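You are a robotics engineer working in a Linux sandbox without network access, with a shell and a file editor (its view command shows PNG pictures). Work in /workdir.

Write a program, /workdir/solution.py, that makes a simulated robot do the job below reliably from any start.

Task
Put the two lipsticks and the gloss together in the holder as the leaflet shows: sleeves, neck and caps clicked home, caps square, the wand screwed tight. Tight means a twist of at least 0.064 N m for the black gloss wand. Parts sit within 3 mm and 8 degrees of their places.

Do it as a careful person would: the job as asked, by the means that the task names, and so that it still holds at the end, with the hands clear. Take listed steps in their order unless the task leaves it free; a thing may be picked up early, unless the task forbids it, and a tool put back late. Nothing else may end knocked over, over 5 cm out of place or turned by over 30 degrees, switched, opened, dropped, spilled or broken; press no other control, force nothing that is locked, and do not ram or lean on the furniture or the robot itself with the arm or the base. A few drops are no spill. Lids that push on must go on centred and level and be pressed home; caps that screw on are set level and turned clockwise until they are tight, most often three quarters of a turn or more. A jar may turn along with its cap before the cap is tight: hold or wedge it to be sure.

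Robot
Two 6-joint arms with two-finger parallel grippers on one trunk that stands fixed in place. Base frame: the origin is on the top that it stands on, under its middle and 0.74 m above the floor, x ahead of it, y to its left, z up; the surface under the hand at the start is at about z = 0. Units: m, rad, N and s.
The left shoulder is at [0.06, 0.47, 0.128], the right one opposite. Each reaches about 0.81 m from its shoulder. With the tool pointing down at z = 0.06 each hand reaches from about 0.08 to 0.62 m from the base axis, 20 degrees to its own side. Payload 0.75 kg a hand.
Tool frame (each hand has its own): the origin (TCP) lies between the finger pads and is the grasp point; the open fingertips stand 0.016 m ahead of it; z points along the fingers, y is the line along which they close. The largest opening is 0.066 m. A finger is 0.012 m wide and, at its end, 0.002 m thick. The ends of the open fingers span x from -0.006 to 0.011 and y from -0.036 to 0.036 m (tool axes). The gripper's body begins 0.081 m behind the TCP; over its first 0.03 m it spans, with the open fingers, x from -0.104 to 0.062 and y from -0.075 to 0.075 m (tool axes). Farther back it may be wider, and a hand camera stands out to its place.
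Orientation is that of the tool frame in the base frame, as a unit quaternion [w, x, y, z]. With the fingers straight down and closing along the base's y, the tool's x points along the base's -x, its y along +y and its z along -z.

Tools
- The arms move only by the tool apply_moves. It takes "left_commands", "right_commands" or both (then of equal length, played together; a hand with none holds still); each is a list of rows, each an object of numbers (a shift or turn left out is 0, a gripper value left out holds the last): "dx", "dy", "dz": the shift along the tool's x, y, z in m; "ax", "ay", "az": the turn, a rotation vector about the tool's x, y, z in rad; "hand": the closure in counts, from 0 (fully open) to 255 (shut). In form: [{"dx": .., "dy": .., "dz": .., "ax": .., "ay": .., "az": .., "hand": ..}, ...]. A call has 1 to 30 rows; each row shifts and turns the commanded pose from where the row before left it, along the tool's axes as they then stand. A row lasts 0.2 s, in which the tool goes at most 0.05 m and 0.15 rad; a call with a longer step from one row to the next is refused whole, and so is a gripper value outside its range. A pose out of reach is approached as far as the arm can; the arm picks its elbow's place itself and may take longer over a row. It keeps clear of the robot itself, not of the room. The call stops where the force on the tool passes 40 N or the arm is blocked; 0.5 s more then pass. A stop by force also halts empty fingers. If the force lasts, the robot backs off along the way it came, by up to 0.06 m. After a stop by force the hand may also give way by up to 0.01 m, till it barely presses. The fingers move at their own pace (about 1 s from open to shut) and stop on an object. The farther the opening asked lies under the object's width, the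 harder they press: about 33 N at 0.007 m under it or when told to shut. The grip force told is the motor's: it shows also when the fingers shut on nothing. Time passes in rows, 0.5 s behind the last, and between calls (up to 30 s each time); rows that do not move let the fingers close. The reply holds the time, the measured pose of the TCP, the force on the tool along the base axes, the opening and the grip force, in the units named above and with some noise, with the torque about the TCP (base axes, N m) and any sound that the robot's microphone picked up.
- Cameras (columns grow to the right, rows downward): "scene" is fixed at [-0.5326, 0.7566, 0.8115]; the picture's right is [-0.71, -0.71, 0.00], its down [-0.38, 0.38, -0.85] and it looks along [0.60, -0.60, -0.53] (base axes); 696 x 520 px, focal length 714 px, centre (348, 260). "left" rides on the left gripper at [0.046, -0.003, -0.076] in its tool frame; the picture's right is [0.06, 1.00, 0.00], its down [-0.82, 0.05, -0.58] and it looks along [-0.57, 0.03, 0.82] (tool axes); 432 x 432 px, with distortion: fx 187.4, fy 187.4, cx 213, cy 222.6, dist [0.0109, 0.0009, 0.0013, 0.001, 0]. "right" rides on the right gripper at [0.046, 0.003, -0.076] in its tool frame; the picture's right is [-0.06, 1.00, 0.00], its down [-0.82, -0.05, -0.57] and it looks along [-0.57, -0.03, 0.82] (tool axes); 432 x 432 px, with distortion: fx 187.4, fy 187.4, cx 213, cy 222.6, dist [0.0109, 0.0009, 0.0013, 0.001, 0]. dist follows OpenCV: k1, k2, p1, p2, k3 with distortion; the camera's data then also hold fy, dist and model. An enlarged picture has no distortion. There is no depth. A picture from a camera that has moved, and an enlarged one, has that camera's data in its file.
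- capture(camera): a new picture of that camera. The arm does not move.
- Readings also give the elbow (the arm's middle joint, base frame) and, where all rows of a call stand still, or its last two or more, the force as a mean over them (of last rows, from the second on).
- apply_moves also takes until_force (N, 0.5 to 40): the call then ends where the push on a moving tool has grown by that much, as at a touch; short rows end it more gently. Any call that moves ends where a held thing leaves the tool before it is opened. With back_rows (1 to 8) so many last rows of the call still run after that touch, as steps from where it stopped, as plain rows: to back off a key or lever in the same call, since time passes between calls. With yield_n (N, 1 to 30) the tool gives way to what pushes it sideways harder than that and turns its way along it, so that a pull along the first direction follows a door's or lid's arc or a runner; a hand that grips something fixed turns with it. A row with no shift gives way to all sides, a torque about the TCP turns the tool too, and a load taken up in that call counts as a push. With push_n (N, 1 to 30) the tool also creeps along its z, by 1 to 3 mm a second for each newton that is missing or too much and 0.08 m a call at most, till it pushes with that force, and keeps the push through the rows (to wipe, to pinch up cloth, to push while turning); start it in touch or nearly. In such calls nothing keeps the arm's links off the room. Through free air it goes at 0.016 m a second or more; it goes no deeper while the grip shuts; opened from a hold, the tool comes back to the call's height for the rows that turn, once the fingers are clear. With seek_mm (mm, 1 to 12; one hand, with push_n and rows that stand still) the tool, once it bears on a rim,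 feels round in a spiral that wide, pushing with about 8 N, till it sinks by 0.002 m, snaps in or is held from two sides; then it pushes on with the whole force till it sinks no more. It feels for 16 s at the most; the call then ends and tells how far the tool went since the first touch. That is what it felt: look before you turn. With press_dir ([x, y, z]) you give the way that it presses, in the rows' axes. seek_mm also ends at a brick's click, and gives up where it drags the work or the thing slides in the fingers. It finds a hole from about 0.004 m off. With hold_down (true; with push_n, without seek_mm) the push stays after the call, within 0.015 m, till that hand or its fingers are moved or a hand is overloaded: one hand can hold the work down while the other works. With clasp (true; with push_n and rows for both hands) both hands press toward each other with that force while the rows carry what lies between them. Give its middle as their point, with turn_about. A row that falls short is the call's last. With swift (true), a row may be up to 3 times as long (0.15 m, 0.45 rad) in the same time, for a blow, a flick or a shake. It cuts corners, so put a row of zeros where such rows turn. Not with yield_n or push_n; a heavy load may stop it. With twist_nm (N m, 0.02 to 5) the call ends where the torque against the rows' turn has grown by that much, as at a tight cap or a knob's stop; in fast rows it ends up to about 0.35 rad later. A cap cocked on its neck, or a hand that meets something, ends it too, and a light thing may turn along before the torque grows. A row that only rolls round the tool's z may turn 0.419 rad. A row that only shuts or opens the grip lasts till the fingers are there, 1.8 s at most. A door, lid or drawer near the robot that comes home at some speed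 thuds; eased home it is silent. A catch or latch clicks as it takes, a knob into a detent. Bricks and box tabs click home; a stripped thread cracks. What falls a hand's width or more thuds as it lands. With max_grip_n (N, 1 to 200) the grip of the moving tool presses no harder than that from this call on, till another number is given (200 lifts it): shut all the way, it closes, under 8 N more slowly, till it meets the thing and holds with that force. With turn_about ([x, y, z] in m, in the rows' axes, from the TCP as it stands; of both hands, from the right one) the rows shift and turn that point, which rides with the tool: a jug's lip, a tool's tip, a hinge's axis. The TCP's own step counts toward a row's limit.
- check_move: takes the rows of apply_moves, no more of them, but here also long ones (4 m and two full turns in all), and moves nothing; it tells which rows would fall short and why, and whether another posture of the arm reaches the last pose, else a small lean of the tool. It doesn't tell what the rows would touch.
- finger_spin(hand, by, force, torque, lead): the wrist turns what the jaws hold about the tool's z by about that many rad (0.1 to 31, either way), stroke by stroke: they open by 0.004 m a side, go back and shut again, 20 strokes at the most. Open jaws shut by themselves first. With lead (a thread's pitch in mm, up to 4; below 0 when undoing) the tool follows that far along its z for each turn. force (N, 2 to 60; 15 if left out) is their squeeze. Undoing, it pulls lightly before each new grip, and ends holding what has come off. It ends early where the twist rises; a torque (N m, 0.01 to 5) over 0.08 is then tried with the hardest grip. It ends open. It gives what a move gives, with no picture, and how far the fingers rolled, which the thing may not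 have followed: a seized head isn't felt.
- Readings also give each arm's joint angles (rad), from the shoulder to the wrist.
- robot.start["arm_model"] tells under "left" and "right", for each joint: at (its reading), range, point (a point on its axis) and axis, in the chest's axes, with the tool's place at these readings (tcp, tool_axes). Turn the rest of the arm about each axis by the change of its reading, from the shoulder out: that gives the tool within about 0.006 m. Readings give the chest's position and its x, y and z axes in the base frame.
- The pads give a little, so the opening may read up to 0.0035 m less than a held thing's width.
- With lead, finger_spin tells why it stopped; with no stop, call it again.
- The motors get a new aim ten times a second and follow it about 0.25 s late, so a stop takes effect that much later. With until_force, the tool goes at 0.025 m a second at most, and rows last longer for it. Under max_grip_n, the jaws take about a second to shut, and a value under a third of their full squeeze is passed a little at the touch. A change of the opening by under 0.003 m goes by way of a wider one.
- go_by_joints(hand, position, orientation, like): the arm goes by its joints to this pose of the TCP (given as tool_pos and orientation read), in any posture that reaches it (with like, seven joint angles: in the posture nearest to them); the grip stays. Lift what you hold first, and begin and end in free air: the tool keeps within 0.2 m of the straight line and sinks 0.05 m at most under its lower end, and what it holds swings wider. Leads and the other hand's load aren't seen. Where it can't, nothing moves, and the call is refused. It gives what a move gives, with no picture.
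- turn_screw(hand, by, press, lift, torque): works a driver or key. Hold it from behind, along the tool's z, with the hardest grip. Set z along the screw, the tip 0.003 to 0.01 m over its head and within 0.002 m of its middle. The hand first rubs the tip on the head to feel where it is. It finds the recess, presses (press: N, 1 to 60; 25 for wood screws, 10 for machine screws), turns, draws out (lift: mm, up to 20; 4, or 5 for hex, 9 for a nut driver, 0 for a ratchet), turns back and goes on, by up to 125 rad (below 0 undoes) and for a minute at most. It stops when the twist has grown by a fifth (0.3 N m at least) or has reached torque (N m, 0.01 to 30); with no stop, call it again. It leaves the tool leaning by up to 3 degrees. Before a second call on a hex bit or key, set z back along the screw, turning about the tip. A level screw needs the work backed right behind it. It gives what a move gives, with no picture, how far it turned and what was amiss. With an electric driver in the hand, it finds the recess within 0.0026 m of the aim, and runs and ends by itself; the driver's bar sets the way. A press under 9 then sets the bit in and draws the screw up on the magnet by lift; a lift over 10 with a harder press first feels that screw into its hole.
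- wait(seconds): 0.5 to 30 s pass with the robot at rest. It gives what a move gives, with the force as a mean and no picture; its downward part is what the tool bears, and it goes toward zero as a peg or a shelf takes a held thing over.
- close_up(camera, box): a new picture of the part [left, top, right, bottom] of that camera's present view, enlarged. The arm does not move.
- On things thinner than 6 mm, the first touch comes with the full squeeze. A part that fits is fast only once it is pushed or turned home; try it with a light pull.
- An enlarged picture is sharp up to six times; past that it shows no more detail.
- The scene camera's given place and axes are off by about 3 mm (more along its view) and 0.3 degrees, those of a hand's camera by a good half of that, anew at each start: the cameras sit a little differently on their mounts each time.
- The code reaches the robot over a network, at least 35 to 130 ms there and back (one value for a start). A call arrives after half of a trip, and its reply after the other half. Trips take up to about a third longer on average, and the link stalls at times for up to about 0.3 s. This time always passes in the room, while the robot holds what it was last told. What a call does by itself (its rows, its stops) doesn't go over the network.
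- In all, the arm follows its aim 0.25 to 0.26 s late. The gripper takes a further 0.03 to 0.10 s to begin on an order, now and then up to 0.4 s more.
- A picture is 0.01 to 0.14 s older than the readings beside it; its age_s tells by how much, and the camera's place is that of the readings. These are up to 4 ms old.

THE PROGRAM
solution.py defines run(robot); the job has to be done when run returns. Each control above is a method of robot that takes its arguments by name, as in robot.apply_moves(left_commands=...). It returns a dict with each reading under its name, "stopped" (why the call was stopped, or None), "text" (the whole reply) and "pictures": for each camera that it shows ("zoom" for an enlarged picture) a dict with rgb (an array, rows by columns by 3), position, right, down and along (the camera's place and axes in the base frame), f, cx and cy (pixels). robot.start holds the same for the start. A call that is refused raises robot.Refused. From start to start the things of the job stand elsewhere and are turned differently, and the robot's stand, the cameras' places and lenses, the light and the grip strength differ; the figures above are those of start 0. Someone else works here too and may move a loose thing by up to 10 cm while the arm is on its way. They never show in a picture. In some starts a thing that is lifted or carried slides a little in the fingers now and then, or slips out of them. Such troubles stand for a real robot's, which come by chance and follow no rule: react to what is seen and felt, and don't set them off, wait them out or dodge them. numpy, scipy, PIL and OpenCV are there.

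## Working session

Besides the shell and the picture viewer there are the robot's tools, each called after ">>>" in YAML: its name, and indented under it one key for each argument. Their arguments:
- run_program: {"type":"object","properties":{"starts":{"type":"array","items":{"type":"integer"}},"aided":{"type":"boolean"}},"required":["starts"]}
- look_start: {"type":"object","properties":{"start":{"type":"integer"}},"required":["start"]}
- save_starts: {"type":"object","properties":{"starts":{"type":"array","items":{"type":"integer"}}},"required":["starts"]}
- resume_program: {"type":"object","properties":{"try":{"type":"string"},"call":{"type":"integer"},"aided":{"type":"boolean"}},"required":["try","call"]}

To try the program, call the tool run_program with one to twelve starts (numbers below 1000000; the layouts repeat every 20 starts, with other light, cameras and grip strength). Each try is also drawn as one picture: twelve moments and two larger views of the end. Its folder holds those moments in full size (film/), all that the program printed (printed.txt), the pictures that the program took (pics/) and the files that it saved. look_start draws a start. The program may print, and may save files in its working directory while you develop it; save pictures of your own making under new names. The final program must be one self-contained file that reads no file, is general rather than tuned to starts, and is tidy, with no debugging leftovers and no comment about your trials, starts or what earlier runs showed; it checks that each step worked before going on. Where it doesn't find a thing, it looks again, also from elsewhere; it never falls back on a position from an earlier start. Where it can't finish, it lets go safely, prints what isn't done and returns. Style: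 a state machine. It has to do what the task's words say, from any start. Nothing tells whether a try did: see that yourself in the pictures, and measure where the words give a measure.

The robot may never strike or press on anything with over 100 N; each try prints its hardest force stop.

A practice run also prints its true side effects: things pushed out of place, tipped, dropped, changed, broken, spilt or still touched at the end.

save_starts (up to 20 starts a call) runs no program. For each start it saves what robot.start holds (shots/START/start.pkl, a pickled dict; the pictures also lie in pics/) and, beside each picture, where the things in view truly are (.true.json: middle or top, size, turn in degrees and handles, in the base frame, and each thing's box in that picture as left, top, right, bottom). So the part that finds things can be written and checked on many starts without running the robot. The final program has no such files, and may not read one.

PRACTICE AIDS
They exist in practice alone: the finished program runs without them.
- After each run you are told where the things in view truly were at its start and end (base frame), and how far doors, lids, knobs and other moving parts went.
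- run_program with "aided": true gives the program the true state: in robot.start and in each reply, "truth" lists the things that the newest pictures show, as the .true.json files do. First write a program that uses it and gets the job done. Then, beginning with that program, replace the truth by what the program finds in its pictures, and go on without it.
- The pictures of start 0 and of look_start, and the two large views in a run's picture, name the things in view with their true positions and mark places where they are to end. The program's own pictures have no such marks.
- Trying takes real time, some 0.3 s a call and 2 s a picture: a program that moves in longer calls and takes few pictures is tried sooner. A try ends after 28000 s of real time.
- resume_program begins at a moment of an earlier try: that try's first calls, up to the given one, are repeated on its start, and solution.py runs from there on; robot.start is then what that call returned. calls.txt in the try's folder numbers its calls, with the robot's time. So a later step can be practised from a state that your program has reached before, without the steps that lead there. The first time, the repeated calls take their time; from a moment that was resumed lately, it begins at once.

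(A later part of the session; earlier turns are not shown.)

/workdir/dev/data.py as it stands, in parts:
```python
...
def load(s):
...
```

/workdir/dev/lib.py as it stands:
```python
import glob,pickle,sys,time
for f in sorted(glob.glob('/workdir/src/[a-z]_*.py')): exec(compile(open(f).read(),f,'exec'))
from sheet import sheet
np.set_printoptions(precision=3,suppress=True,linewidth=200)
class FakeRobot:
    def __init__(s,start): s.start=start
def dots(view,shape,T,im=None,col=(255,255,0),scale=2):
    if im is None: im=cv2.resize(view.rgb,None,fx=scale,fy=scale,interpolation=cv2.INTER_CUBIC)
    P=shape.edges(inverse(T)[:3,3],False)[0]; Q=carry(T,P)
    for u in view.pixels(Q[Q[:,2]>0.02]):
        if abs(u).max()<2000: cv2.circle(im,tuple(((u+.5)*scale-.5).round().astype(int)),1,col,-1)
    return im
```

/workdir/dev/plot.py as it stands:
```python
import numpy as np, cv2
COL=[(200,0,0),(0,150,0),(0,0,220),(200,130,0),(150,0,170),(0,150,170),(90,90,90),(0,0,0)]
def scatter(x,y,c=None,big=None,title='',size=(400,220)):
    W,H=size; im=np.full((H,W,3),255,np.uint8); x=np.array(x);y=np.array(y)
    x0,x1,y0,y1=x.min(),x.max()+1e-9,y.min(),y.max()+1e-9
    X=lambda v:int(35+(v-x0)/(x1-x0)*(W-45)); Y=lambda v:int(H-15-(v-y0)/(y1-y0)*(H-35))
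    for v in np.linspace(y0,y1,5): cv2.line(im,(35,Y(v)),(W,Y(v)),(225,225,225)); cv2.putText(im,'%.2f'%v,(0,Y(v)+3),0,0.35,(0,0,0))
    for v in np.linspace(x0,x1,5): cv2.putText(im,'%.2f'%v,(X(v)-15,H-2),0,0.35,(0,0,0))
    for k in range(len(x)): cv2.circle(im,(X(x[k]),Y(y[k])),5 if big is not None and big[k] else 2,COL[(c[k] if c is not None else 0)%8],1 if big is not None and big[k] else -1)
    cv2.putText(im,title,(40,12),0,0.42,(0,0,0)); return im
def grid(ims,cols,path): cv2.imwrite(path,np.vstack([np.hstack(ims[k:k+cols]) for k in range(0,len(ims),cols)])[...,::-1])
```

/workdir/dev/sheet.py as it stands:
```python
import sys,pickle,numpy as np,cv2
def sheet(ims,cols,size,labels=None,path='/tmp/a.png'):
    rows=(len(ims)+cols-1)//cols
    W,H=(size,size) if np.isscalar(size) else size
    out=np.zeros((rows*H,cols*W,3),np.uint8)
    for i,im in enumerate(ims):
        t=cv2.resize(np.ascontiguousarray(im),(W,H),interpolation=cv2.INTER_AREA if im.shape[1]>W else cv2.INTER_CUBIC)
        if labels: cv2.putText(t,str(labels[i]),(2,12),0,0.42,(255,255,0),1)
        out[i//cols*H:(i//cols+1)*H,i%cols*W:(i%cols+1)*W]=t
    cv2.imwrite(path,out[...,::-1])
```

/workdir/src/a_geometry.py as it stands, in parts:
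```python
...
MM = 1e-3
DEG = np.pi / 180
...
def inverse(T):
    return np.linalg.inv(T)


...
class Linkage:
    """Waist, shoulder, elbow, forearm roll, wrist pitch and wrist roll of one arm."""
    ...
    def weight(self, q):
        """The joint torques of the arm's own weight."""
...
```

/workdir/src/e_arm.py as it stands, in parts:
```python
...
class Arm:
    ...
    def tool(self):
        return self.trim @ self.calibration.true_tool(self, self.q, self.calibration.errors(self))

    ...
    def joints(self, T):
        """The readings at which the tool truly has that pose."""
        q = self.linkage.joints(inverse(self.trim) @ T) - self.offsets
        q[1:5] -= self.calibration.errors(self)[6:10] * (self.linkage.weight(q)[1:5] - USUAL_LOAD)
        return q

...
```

View /tmp/j.png

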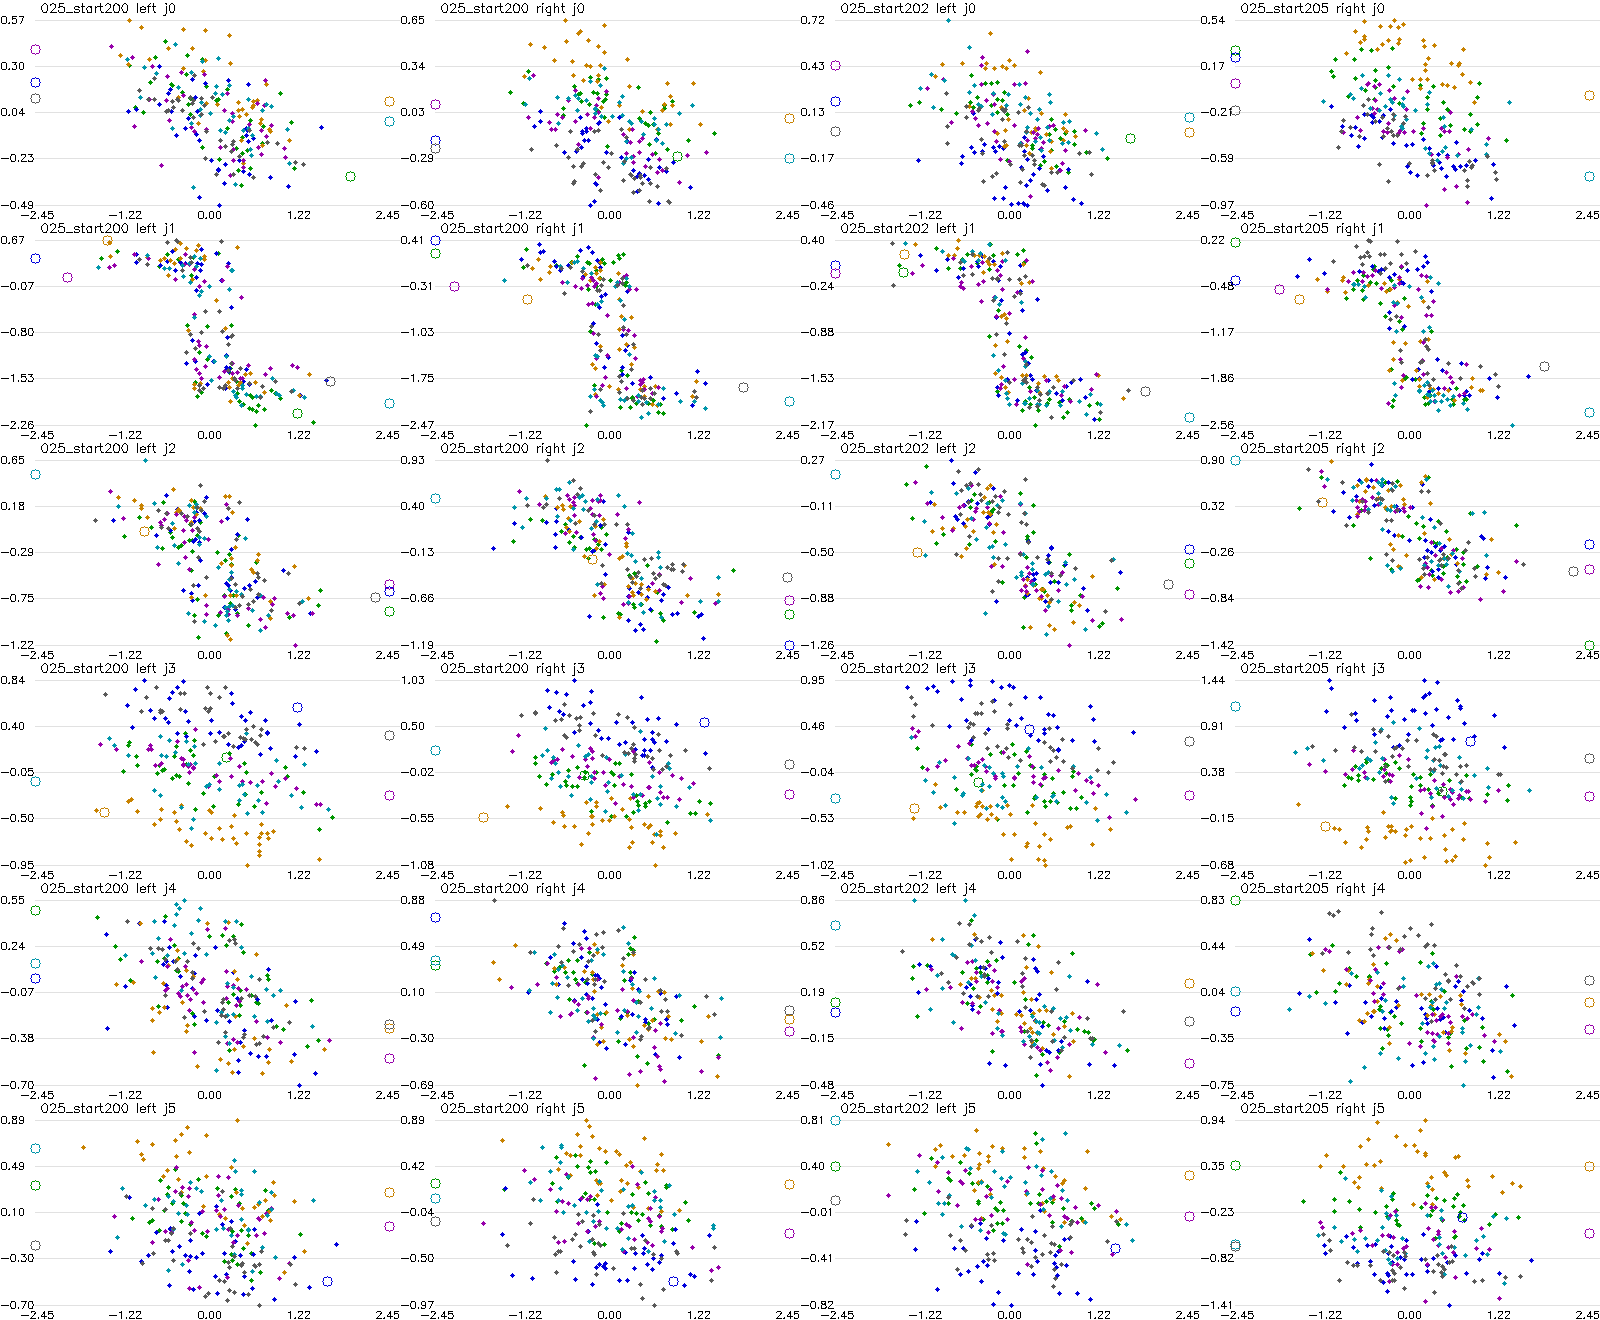

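```bash
cd /workdir/dev && cat > j3.py <<'E'
from lib import *
np.set_printoptions(precision=2,suppress=True,linewidth=200,floatmode='fixed',sign=' ')
L=[l for l in pickle.load(open(f'/workdir/runs/025_start200/joints.pkl','rb')) if l['arm']=='left']
link=Linkage(L[0]['shoulder']); c0=L[0]['path'][-1]
for l in L[:37]:
    c=l['path'][-1]; d=(link.tool(l['q'])[:3,3]-link.tool(l['q0'])[:3,3])/MM
    print(l['tag'][:6].ljust(6),'dc',(c-c0)/DEG,'dq',(l['q']-l['q0'])/DEG,'e',(l['q']-c)/DEG,d if l['tag']=='still' else ''); c0=c
E
python3 j3.py
```

```text
travel dc [ 0.00  0.00  0.00  0.00  0.00  0.00] dq [  3.62   1.37  20.57   0.03 -23.51 -55.86] e [-0.33 -0.96 -0.44  0.09  0.48  0.32] 
step1  dc [ 0.21  2.05 -0.64 -0.32 -1.29 -0.10] dq [ 0.50  1.94  0.12 -0.44 -1.62 -0.18] e [-0.04 -1.07  0.33 -0.03  0.15  0.24] 
step1  dc [ 0.20  0.08 -0.08 -0.34 -0.05 -0.18] dq [ 0.01  0.30 -0.19 -0.06  0.04 -0.04] e [-0.23 -0.86  0.22  0.25  0.24  0.38] 
step1  dc [ 0.05  0.52 -0.51 -0.30 -0.05 -0.26] dq [ 0.17  0.51 -0.06 -0.53 -0.22 -0.39] e [-0.11 -0.86  0.67  0.02  0.07  0.25] 
step3  dc [-1.30 -4.68  2.30  1.84  2.62  0.64] dq [-1.13 -2.33  1.13  1.57  2.15  0.07] e [ 0.07  1.49 -0.50 -0.25 -0.39 -0.31] 
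step1  dc [-0.11 -0.08  0.16  0.24  0.19  0.09] dq [-0.05  0.01 -0.04  0.13  0.60  0.19] e [ 0.12  1.58 -0.71 -0.36  0.02 -0.22] 
still  dc [ 0.00  0.00  0.00  0.00  0.00  0.00] dq [ 0.05 -0.07  0.04 -0.06  0.18  0.16] e [ 0.17  1.51 -0.67 -0.42  0.20 -0.06] [-0.60  0.60  0.30]
step1  dc [ 0.45  2.89 -1.09 -1.89 -2.75 -0.82] dq [ 0.11  0.75 -0.22 -1.51 -2.52 -0.75] e [-0.17 -0.62  0.20 -0.04  0.43  0.01] 
step1  dc [ 0.37  0.05 -0.05 -0.50 -0.42 -0.47] dq [ 0.16  0.17 -0.08 -0.14 -0.41 -0.54] e [-0.38 -0.50  0.17  0.32  0.44 -0.06] 
step1  dc [ 0.18  0.04 -0.43 -0.06 -0.16 -0.26] dq [ 0.28  0.11 -0.30 -0.28 -0.44 -0.18] e [-0.28 -0.43  0.30  0.10  0.16  0.02] 
step3  dc [-0.61 -2.34  0.15  1.27  1.42  0.88] dq [-0.17 -0.53  0.01  1.07  0.95  0.44] e [ 0.15  1.38  0.16 -0.10 -0.32 -0.42] 
step1  dc [-0.06 -0.20  0.11  0.39  0.05  0.05] dq [-0.10 -0.26  0.03  0.21  0.14  0.12] e [ 0.12  1.32  0.08 -0.27 -0.23 -0.35] 
still  dc [ 0.00  0.00  0.00  0.00  0.00  0.00] dq [-0.09 -0.08  0.05  0.21 -0.06  0.03] e [ 0.03  1.24  0.13 -0.06 -0.29 -0.32] [-0.10  0.00  0.30]
step1  dc [ 1.58  2.23 -1.38 -1.61  1.72 -1.03] dq [ 1.27  0.18 -1.00 -1.31  1.88 -0.68] e [-0.28 -0.81  0.51  0.24 -0.12  0.03] 
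step1  dc [ 0.15  0.08 -0.61 -0.20  0.07 -0.05] dq [ 0.13  0.14 -0.46 -0.24  0.05 -0.09] e [-0.29 -0.75  0.66  0.20 -0.14 -0.01] 
step1  dc [ 0.32  0.19 -0.04 -0.24  0.07 -0.04] dq [ 0.48  0.28 -0.34 -0.47  0.15  0.13] e [-0.14 -0.66  0.36 -0.03 -0.06  0.17] 
step3  dc [-1.75  0.62  2.82  3.21 -1.36  0.66] dq [-1.31  0.37  2.23  2.74 -1.29  0.60] e [ 0.30 -0.90 -0.24 -0.50  0.01  0.12] 
step1  dc [-0.21  0.57  0.09  0.22 -0.38  0.46] dq [-0.32  0.35  0.37  0.46 -0.55  0.25] e [ 0.19 -1.12  0.05 -0.26 -0.17 -0.10] 
still  dc [ 0.00  0.00  0.00  0.00  0.00  0.00] dq [-0.01  0.26 -0.09 -0.01  0.08 -0.01] e [ 0.19 -0.86 -0.04 -0.27 -0.08 -0.11] [ 0.20 -0.10 -1.40]
step1  dc [ 1.41 -4.18 -1.84 -1.47 -0.31 -0.84] dq [ 1.20 -1.71 -1.49 -1.11  0.16 -0.27] e [-0.02  1.61  0.32  0.10  0.39  0.47] 
step1  dc [ 0.26 -0.10 -0.04 -0.05 -0.14 -0.22] dq [ 0.27 -0.22 -0.08 -0.13 -0.28 -0.37] e [-0.01  1.49  0.28  0.02  0.25  0.31] 
step1  dc [ 0.09 -0.46 -0.10 -0.16 -0.05 -0.58] dq [ 0.04 -0.38 -0.10 -0.07  0.02 -0.52] e [-0.06  1.56  0.28  0.11  0.31  0.37] 
step3  dc [-0.92  1.02  0.69 -0.09 -0.40  1.94] dq [-0.42 -0.12  0.06 -0.31 -0.58  1.48] e [ 0.44  0.43 -0.35 -0.11  0.14 -0.09] 
step1  dc [-0.04  0.07  0.06 -0.23 -0.09  0.05] dq [-0.12  0.07 -0.06 -0.21  0.08  0.07] e [ 0.36  0.43 -0.48 -0.09  0.31 -0.07] 
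still  dc [ 0.00  0.00  0.00  0.00  0.00  0.00] dq [-0.02 -0.00  0.01  0.00 -0.00 -0.02] e [ 0.34  0.42 -0.47 -0.09  0.31 -0.09] [ 0.10  0.10  0.00]
step1  dc [-0.63  0.39 -0.44 -1.18  0.83 -0.64] dq [-0.62 -0.03  0.07 -1.07  0.06 -0.44] e [ 0.35 -0.00  0.04  0.01 -0.46  0.11] 
step1  dc [-0.03  0.10 -0.63 -0.06  0.08 -0.22] dq [-0.13 -0.01 -0.48  0.06  0.59 -0.16] e [ 0.25 -0.11  0.20  0.13  0.04  0.17] 
step1  dc [-0.68  0.50 -0.33 -0.13  0.60 -0.30] dq [-0.72 -0.02 -0.09 -0.10  0.40 -0.30] e [ 0.21 -0.63  0.44  0.16 -0.15  0.17] 
step3  dc [ 0.96  0.96  2.97  2.97  0.24  0.43] dq [ 0.89  0.87  2.15  2.19  0.29  0.54] e [ 0.15 -0.72 -0.38 -0.61 -0.09  0.28] 
step1  dc [ 0.04  0.03  0.44  0.11  0.42  0.09] dq [ 0.00  0.12  0.24  0.33  0.38  0.10] e [ 0.11 -0.64 -0.58 -0.39 -0.14  0.30] 
still  dc [ 0.00  0.00  0.00  0.00  0.00  0.00] dq [ 0.01 -0.04  0.12  0.00 -0.07  0.00] e [ 0.11 -0.68 -0.47 -0.39 -0.21  0.30] [-0.20  0.20 -0.30]
step1  dc [ 0.26  0.32 -0.83 -1.94 -2.26  0.63] dq [-0.02  0.30 -0.04 -1.33 -1.81  0.07] e [-0.16 -0.70  0.32  0.21  0.24 -0.26] 
step1  dc [ 0.21  0.52 -0.16 -0.31 -0.08  0.52] dq [ 0.17  0.40 -0.03 -0.58 -0.24  0.29] e [-0.20 -0.81  0.46 -0.07  0.07 -0.49] 
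step1  dc [ 0.21  0.41 -0.65 -0.24 -0.30  0.05] dq [ 0.23  0.66 -0.70 -0.25 -0.22  0.29] e [-0.18 -0.57  0.41 -0.08  0.16 -0.25] 
step3  dc [-1.13 -0.18  0.71  0.93  2.31 -1.52] dq [-0.92 -0.06  0.03  1.00  1.71 -1.22] e [ 0.04 -0.45 -0.28 -0.01 -0.44  0.05] 
step1  dc [-0.46 -0.11  0.09  0.05  0.65 -0.12] dq [-0.31  0.05  0.08 -0.11  0.78  0.07] e [ 0.19 -0.29 -0.28 -0.16 -0.30  0.23] 
still  dc [ 0.00  0.00  0.00  0.00  0.00  0.00] dq [-0.11  0.06 -0.04  0.19  0.15 -0.14] e [ 0.08 -0.22 -0.33  0.03 -0.16  0.09] [-0.10  0.30 -0.20]
```

```bash
cd /workdir/dev && cat > j4.py <<'E'
from lib import *
from plot import *
L=[l for l in pickle.load(open(f'/workdir/runs/025_start200/joints.pkl','rb')) if l['arm']=='left']
link=Linkage(L[0]['shoulder'])
q=np.array([l['q'] for l in L])/DEG; c=np.array([l['path'][-1] for l in L])/DEG; q0=np.array([l['q0'] for l in L])/DEG
dc=np.diff(c,axis=0,prepend=c[:1]); e=q-c; dq=q-q0; post=np.cumsum([l['tag']=='travel' for l in L])
ims=[]
for j in (0,1,2,4):
    for p in (1,2,3):
        m=(post==p)
        ims.append(scatter(q[m,j],e[m,j],np.where(dq[m,j]>0.1,0,np.where(dq[m,j]<-0.1,2,6)),None,f'j{j} posture {p} e vs q'))
    ims.append(scatter(np.arange(111),e[:111,j],np.where(dq[:111,j]>0.1,0,np.where(dq[:111,j]<-0.1,2,6)),None,f'j{j} e vs time'))
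grid(ims,4,'/tmp/j.png')
E
python3 j4.py; sed -n 1,60p an5.py | cut -c1-200
```

```text
from vis0 import *
from scipy.optimize import least_squares
# finger silhouette lines in the tool frame; y measured outward from half the opening
def lines(x,w):
    xn,xf,zt,y0,th,sn,so,sf,si=x; P=[];T=[]
    for sg in(1,-1):
        near=np.array([xn,sg*(w/2+y0+th),zt]); dn=np.array([sn,sg*so,-1.])
        far=np.array([xf,sg*(w/2+y0),zt]); df=np.array([-sf,sg*si,-1.])
        for s in np.linspace(2,24,12)*MM: P.append(near+s*dn); T.append(-sg*unit(dn))
        for s in np.linspace(2,45,16)*MM: P.append(far+s*df); T.append(sg*unit(df))
        for t in np.linspace(0.2,0.8,5): P.append([xn+(xf-xn)*t,sg*(w/2+y0),zt]); T.append([-sg,0,0])
    return np.array(P),np.array(T,float)
data=[]
def add(pic,r,h,group):
    if 'dist' in pic:
        K=np.array([[pic['f'],0,pic['cx']-.5],[0,pic['f'],pic['cy']-.5],[0,0,1]]); pic=dict(pic,rgb=cv2.undistort(pic['rgb'],K,np.array(pic['dist'])))
    v=View(pic); tp=np.array(r[h+'_tool_pos']); tR=q2R(r[h+'_orientation'])
    v.p=tR.T@(v.p-tp); v.R=tR.T@v.R; v.g=cv2.GaussianBlur(v.rgb.astype('f')/128,(0,0),0.6); v.hid=np.zeros(v.g.shape[:2],'u1')
    data.append((v,v.p.copy(),r[h+'_width'],group))
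L=pickle.load(open('../runs/006_start9/log.pkl','rb'))
for i in (1,3,5,7,9,11): add(L[i]['pic'],L[i]['read'],'right',19)
for s in range(20):
    d=pickle.load(open(f'../shots/{s}/start.pkl','rb'))
    for k,h in enumerate(('left','right')): add(d['pictures'][h],d,h,2*s+k)
x=np.array([4.5*MM,-4.5*MM,16*MM,0,1*MM,0.37,0.42,0.37,0.06]); off=np.zeros((40,3))
for Lr in (14,10,8,5,4,3,3):
    M=[]
    for v,p,w,g in data:
        v.p=p+off[g]; P,T=lines(x,w); M.append(measure2(v,P,T,np.tile([-.3,-.3,-.3],(len(P),1)),Lr))
    def res(z):
        o=[z[9:]/0.0015]
        for (v,p,w,g),(m,n,ok) in zip(data,M):
            v.p=p+z[9:].reshape(40,3)[g]; o.append(((m-v.project(lines(z[:9],w)[0]))*n).sum(1)[ok]/0.7)
        return np.concatenate(o+[(z[:9]-x)/np.r_[[0.003]*5,[0.1]*4]])
    z=least_squares(res,np.r_[x,off.ravel()],loss='soft_l1',x_scale=np.r_[[0.001]*5,[0.03]*4,[0.001]*120],max_nfev=6).x; x=z[:9]; off=z[9:].reshape(40,3)
    print(Lr,x[:5]*1e3,x[5:],off.std(0)*1e3,off[19]*1e3,np.std(res(z)[120:])*.7)
sheet([draw(data[i][0],lines(x,data[i][2])[0]) for i in (0,3,5)],3,500)
print(off[::2].mean(0),off[1::2].mean(0))
```

View /tmp/j.png

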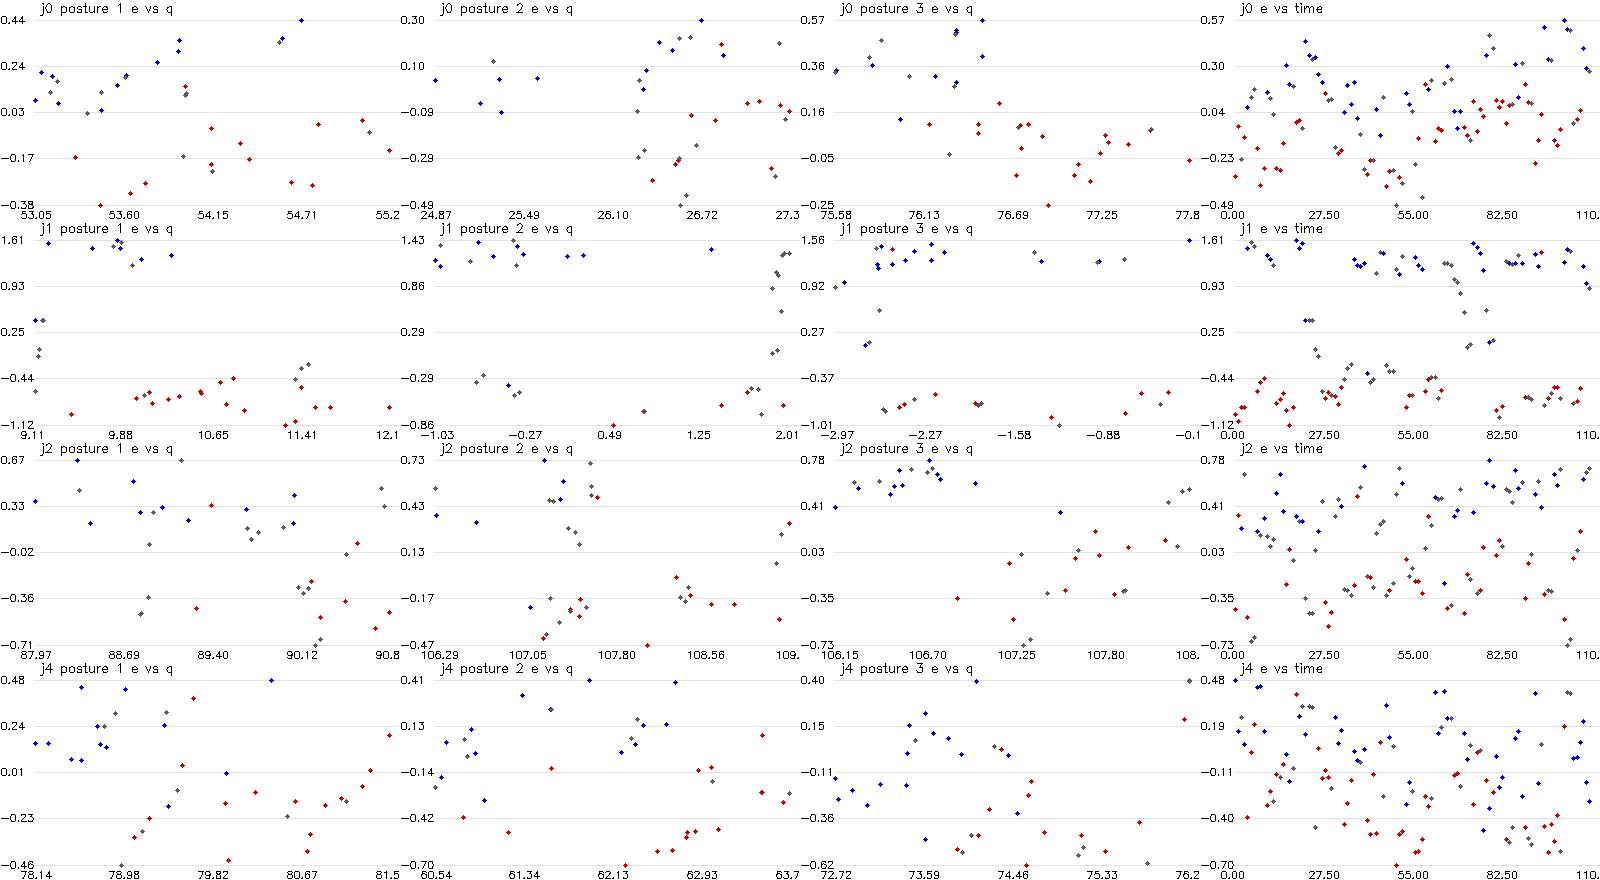

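```bash
cd /workdir/dev && cat > j5.py <<'E'
from lib import *
np.set_printoptions(precision=3,suppress=True,linewidth=200,floatmode='fixed',sign=' ')
runs=['025_start200','025_start202','025_start205','025_start213']
ALL={j:[] for j in range(6)}
for run in runs:
  for h in('left','right'):
    L=[l for l in pickle.load(open(f'/workdir/runs/{run}/joints.pkl','rb')) if l['arm']==h]
    link=Linkage(L[0]['shoulder'])
    q=np.array([l['q'] for l in L]); c=np.array([l['path'][-1] for l in L]); q0=np.array([l['q0'] for l in L])
    # remove the rigid offset between the first command and the first reading
    W=np.array([link.weight(x) for x in q]); post=np.cumsum([l['tag']=='travel' for l in L]); t=np.array([l['t'] for l in L])
    dc=np.diff(c,axis=0,prepend=q0[:1])/DEG; e=(q-c)/DEG; dq=(q-q0)/DEG; out=[]; res=[]
    for j in range(6):
        m=(abs(dq[:,j])>0.2)&(dq[:,j]*dc[:,j]>0); d=np.sign(dq[m,j])
        A=np.c_[np.eye(6)[post[m]-1],-d,-d*(abs(W[m,j])-abs(W[:,j]).mean()),-np.clip(dq[m,j],-2,2)]
        x=np.linalg.lstsq(A,e[m,j],rcond=1e-3)[0]; r=e[m,j]-A@x
        out.append([x[6],x[7],x[8],r.std(),abs(W[:,j]).mean()]); ALL[j].append((t[m],r))
        if j in(1,2,3): res.append(np.c_[[W[post==p,j].mean() for p in range(1,7)],x[:6]].T)
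    out=np.array(out); print(run,h,'width',out[:,0],'perload',out[1:3,1],'perstep',out[:,2],'sd',out[:,3])
    if run==runs[0]: print(np.vstack(res))
print('mean load',out[:,4])
for j in range(6):
    ac=[]
    for lo,hi in((0.5,1.2),(1.2,2.2),(2.2,4),(4,7),(7,12)):
        p=[(r[:,None]*r[None])[(t[:,None]-t[None]>lo)&(t[:,None]-t[None]<=hi)] for t,r in ALL[j]]; ac.append(np.concatenate(p).mean()/np.concatenate([r for t,r in ALL[j]]).var())
    print(j,np.array(ac))
E
python3 j5.py
```

```text
025_start200 left width [ 0.100  0.962  0.342  0.100  0.172  0.153] perload [ 0.156  0.067] perstep [ 0.065  0.044  0.073  0.066  0.048  0.003] sd [ 0.127  0.135  0.183  0.131  0.174  0.203]
[[ 5.968  4.928  4.611  3.705  5.286  4.954]
 [ 0.333  0.303  0.302  0.136  0.270  0.370]
 [ 3.676  3.649  3.601  3.373  3.878  3.115]
 [ 0.025  0.147  0.206 -0.027  0.079  0.052]
 [-0.008 -0.017  0.016 -0.096  0.019 -0.401]
 [-0.117  0.456 -0.592 -0.075 -0.078  0.284]]
025_start200 right width [ 0.104  0.985  0.409  0.147  0.195  0.116] perload [ 0.139 -0.020] perstep [ 0.044 -0.001  0.051  0.054  0.057  0.039] sd [ 0.110  0.144  0.166  0.149  0.167  0.204]
[[ 6.015  4.857  4.593  3.715  5.189  4.889]
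 [ 0.106  0.072 -0.171 -0.404 -0.105 -0.095]
 [ 3.659  3.664  3.599  3.342  3.909  3.100]
 [ 0.097  0.097  0.313  0.339  0.430  0.458]
 [-0.006 -0.019  0.019 -0.099  0.019 -0.398]
 [-0.232  0.563 -0.641 -0.047 -0.075  0.197]]
025_start202 left width [ 0.133  0.867  0.311  0.097  0.203  0.056] perload [ 0.105 -0.034] perstep [ 0.025  0.049  0.030  0.066  0.006  0.070] sd [ 0.112  0.132  0.178  0.156  0.193  0.190]
025_start202 right width [ 0.123  0.913  0.313  0.064  0.194  0.158] perload [ 0.084  0.022] perstep [ 0.085  0.050  0.052  0.041  0.068  0.024] sd [ 0.107  0.116  0.156  0.131  0.162  0.168]
025_start205 left width [ 0.158  0.967  0.289  0.113  0.228  0.076] perload [ 0.120 -0.084] perstep [-0.001  0.083  0.047  0.013  0.039  0.102] sd [ 0.144  0.149  0.190  0.147  0.199  0.220]
025_start205 right width [ 0.143  0.824  0.373  0.070  0.118  0.031] perload [ 0.067 -0.070] perstep [ 0.072  0.023  0.067  0.074  0.081  0.067] sd [ 0.136  0.147  0.233  0.139  0.205  0.211]
025_start213 left width [ 0.148  0.806  0.452  0.154  0.191  0.068] perload [ 0.122  0.029] perstep [-0.006  0.066  0.033  0.008  0.074  0.066] sd [ 0.107  0.115  0.172  0.138  0.152  0.181]
025_start213 right width [ 0.156  0.868  0.378  0.084  0.182  0.080] perload [ 0.029 -0.069] perstep [-0.004 -0.009  0.009  0.050  0.032  0.067] sd [ 0.123  0.143  0.172  0.150  0.176  0.199]
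mean load [ 0.000  4.930  3.547  0.094  0.187  0.001]
0 [ 0.162  0.010  0.005 -0.021 -0.116]
1 [ 0.249  0.039  0.022 -0.043 -0.140]
2 [ 0.276  0.123  0.031 -0.050 -0.108]
3 [ 0.093 -0.063 -0.038 -0.042 -0.059]
4 [ 0.262  0.006 -0.096  0.009 -0.105]
5 [ 0.105 -0.050 -0.089 -0.016 -0.073]
```

```bash
cd /workdir/dev && cat > j6.py <<'E'
from lib import *
from scipy.optimize import least_squares
np.set_printoptions(precision=2,suppress=True,linewidth=200,floatmode='fixed',sign=' ')
runs=['025_start200','025_start202','025_start205','025_start213']
for run in runs:
  for h in('left','right'):
    L=[l for l in pickle.load(open(f'/workdir/runs/{run}/joints.pkl','rb')) if l['arm']==h]
    link=Linkage(L[0]['shoulder'])
    q=np.array([l['q'] for l in L]); c=np.array([l['path'][-1] for l in L]); q0=np.array([l['q0'] for l in L])
    W=np.array([link.weight(x) for x in q]); C=link.tool(c); dq=(q-q0)/DEG; dc=np.diff(c,axis=0,prepend=q0[:1])/DEG
    m=(abs(dq)>0.2)&(dq*dc>0); d=np.sign(dq)
    def res(x):
        M=link.tool(q0[0]+x[:6]*DEG)@inverse(link.tool(q0[0])); e=(q-link.joints(M@C))/DEG
        sag=np.r_[0,x[6:10],0]; w=x[10:16]+np.r_[0,0.105,0,0,0,0]*abs(W)
        return (e-sag*W+d*w+0.05*np.clip(dq,-2,2))[m]
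    r=least_squares(res,np.zeros(16),loss='soft_l1',f_scale=0.3); x=r.x
    print(run[-3:],h[0],'cmd0-q0',x[:6],'load0',link.weight(q0[0])[1:5],'sag',x[6:10],'w',x[10:],'sd %.2f'%r.fun.std())
E
python3 j6.py
```

```text
200 l cmd0-q0 [ 0.07 -0.63 -0.41 -0.05 -0.07  0.01] load0 [ 5.65  3.59  0.07  0.05] sag [ 0.17  0.13  0.40  0.33] w [ 0.11  0.46  0.35  0.12  0.17  0.11] sd 0.17
200 r cmd0-q0 [-0.01 -1.11 -0.24 -0.11  0.05  0.02] load0 [ 7.19  3.56  0.07  0.05] sag [ 0.20  0.12  0.63  0.36] w [ 0.10  0.46  0.41  0.14  0.19  0.10] sd 0.18
202 l cmd0-q0 [ 0.06 -0.89 -0.46 -0.03  0.15  0.08] load0 [ 6.32  3.68  0.07  0.05] sag [ 0.20  0.07  0.76  0.18] w [ 0.13  0.36  0.29  0.11  0.18  0.08] sd 0.18
202 r cmd0-q0 [-0.04 -1.05 -0.17 -0.02 -0.07  0.01] load0 [ 7.36  3.63  0.07  0.04] sag [ 0.20  0.09  0.27  0.14] w [ 0.16  0.43  0.31  0.06  0.21  0.14] sd 0.15
205 l cmd0-q0 [ 0.03 -0.55 -0.31 -0.04  0.03  0.03] load0 [ 4.78  3.70  0.04  0.08] sag [ 0.20  0.06  0.35  0.27] w [ 0.13  0.46  0.30  0.08  0.22  0.13] sd 0.20
205 r cmd0-q0 [ 0.02 -2.38  2.06 -0.01 -1.11 -0.07] load0 [ 8.20  3.11  0.07  0.03] sag [ 0.20  0.11  0.66  0.12] w [ 0.17  0.31  0.38  0.09  0.15  0.04] sd 0.20
213 l cmd0-q0 [ 0.05 -0.91 -0.55 -0.10  0.24  0.11] load0 [ 6.51  3.67  0.07  0.05] sag [ 0.20  0.10  0.78  0.14] w [ 0.12  0.31  0.43  0.12  0.21  0.08] sd 0.16
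213 r cmd0-q0 [ 0.04 -0.84 -0.17 -0.10 -0.05  0.07] load0 [ 5.81  3.65  0.07  0.05] sag [ 0.23  0.03  0.53  0.32] w [ 0.12  0.31  0.34  0.08  0.16  0.09] sd 0.18
```

```bash
cd /workdir && grep -n "close_up" runs/024_start202/calls.txt | awk -F'[: ]' '{printf "%s ", $2}' | tr ' ' '\n' | awk '$1>=425 && $1<=515' | tr '\n' ' '; ls runs/024_start202/pics/*.png | sed 's/.*\///' | tr '\n' ' ' | cut -c1-2400; cat dev/sheet.py; ls runs/021_start201
```

```text
426 427 429 430 442 443 450 451 452 454 455 456 458 459 460 462 463 464 466 467 468 472 473 474 476 477 478 480 481 482 484 485 486 488 489 490 492 493 497 498 510 511 513 514 000_left.png 000_right.png 000_scene.png 004_zoom.png 005_zoom.png 006_zoom.png 008_zoom.png 009_zoom.png 010_zoom.png 013_zoom.png 014_zoom.png 015_zoom.png 017_zoom.png 018_zoom.png 019_zoom.png 022_zoom.png 023_zoom.png 024_zoom.png 028_zoom.png 029_zoom.png 030_zoom.png 033_zoom.png 034_zoom.png 035_zoom.png 038_zoom.png 039_zoom.png 040_zoom.png 042_zoom.png 043_zoom.png 044_zoom.png 047_zoom.png 048_zoom.png 049_zoom.png 054_zoom.png 055_zoom.png 067_zoom.png 068_zoom.png 080_zoom.png 081_zoom.png 101_zoom.png 102_zoom.png 106_zoom.png 107_zoom.png 120_zoom.png 121_zoom.png 134_zoom.png 135_zoom.png 152_zoom.png 153_zoom.png 158_zoom.png 159_zoom.png 170_zoom.png 171_zoom.png 184_zoom.png 185_zoom.png 187_zoom.png 188_zoom.png 209_zoom.png 210_zoom.png 215_zoom.png 216_zoom.png 228_zoom.png 229_zoom.png 251_zoom.png 252_zoom.png 256_zoom.png 257_zoom.png 266_zoom.png 267_zoom.png 275_zoom.png 276_zoom.png 296_zoom.png 297_zoom.png 301_zoom.png 302_zoom.png 313_zoom.png 314_zoom.png 334_zoom.png 335_zoom.png 338_zoom.png 339_zoom.png 352_zoom.png 353_zoom.png 373_zoom.png 374_zoom.png 377_zoom.png 378_zoom.png 388_zoom.png 389_zoom.png 405_zoom.png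 406_zoom.png 420_zoom.png 421_zoom.png 424_zoom.png 425_zoom.png 434_zoom.png 435_zoom.png 464_zoom.png 465_zoom.png 467_zoom.png 468_zoom.png 481_zoom.png 482_zoom.png 489_zoom.png 490_zoom.png 491_zoom.png 493_zoom.png 494_zoom.png 495_zoom.png 497_zoom.png 498_zoom.png 499_zoom.png 501_zoom.png 502_zoom.png 503_zoom.png 506_zoom.png 507_zoom.png 508_zoom.png 512_zoom.png 513_zoom.png 514_zoom.png 516_zoom.png 517_zoom.png 518_zoom.png 520_zoom.png 521_zoom.png 522_zoom.png 524_zoom.png 525_zoom.png 526_zoom.png 528_zoom.png 529_zoom.png 530_zoom.png 533_zoom.png 534_zoom.png 538_zoom.png 539_zoom.png 552_zoom.png 553_zoom.png 555_zoom.png 556_zoom.png 564_zoom.png 565_zoom.png 578_zoom.png 579_zoom.png 594_zoom.png 595_zoom.png 612_zoom.png 613_zoom.png 628_zoom.png 629_zoom.png 644_zoom.png 645_zoom.png 657_zoom.png 658_zoom.png 672_zoom.png 673_zoom.png 675_zoom.png 676_zoom.png 692_zoom.png 693_zoom.png 706_zoom.png 707_zoom.png 
import sys,pickle,numpy as np,cv2
def sheet(ims,cols,size,labels=None,path='/tmp/a.png'):
    rows=(len(ims)+cols-1)//cols
    W,H=(size,size) if np.isscalar(size) else size
    out=np.zeros((rows*H,cols*W,3),np.uint8)
    for i,im in enumerate(ims):
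        t=cv2.resize(np.ascontiguousarray(im),(W,H),interpolation=cv2.INTER_AREA if im.shape[1]>W else cv2.INTER_CUBIC)
        if labels: cv2.putText(t,str(labels[i]),(2,12),0,0.42,(255,255,0),1)
        out[i//cols*H:(i//cols+1)*H,i%cols*W:(i%cols+1)*W]=t
    cv2.imwrite(path,out[...,::-1])
calls.txt
film
film.png
log.pkl
pics
printed.txt
s-50.png
s60.png
solution.py
```

```bash
cd /workdir; ls; ls src dev runs; wc -l src/*.py; cat mk.sh; cat dev/env.sh
```

```text
__pycache__
data
dev
mk.sh
pics
runs
shots
solution.py
src
start0
truth_all.txt
dev:
an1.py
an2.py
an3.py
an4.py
an5.py
base0.py
base17.py
blob.py
data.py
env.sh
ex1.py
ex10.py
ex11.py
ex12.py
ex13.py
ex2.py
ex3.py
ex4.py
ex5.py
ex6.py
ex7.py
ex8.py
ex9.py
j1.py
j2.py
j3.py
j4.py
j5.py
j6.py
lib.py
plot.py
rect.py
sheet.py
t1.py
t10.py
t11.py
t12.py
t13.py
t14.py
t15.py
t16.py
t17.py
t18.py
t2.py
t3.py
t4.py
t5.py
t6.py
t7.py
t8.py
t9.py
trace.py
vis0.py
xbase.py

runs:
002_start0
003_start0
003_start15
004_start1
004_start6
005_start2
005_start28
005_start9
006_start9
007_start9
008_start9
009_start9
010_start9
011_start9
012_start9
013_start9
014_start9
015_start9
016_start9
017_start9
018_start100
018_start115
019_start200
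019_start201
019_start203
019_start204
019_start205
019_start206
019_start207
019_start212
019_start214
019_start215
020_start202
020_start208
020_start209
020_start210
020_start211
020_start213
020_start216
020_start217
020_start218
020_start219
021_start201
022_start9
023_start9
024_start200
024_start202
025_start200
025_start202
025_start205
025_start213

src:
a_geometry.py
b_shapes.py
b_solids.py
c_vision.py
d_calibration.py
e_arm.py
f_scene.py
g_finding.py
h_planning.py
z_job.py
  166 src/a_geometry.py
   93 src/b_shapes.py
  136 src/b_solids.py
  217 src/c_vision.py
   98 src/d_calibration.py
  166 src/e_arm.py
  166 src/f_scene.py
  258 src/g_finding.py
  277 src/h_planning.py
  325 src/z_job.py
 1902 total
#!/bin/bash
# mk.sh [dev files]: builds solution.py
cd /workdir
cat src/[a-z]_*.py "$@" > solution.py
python3 -m py_compile solution.py && wc -l solution.py
export OMP_NUM_THREADS=1 OPENBLAS_NUM_THREADS=1 MALLOC_TRIM_THRESHOLD_=2000000000 MALLOC_MMAP_THRESHOLD_=2000000000
```

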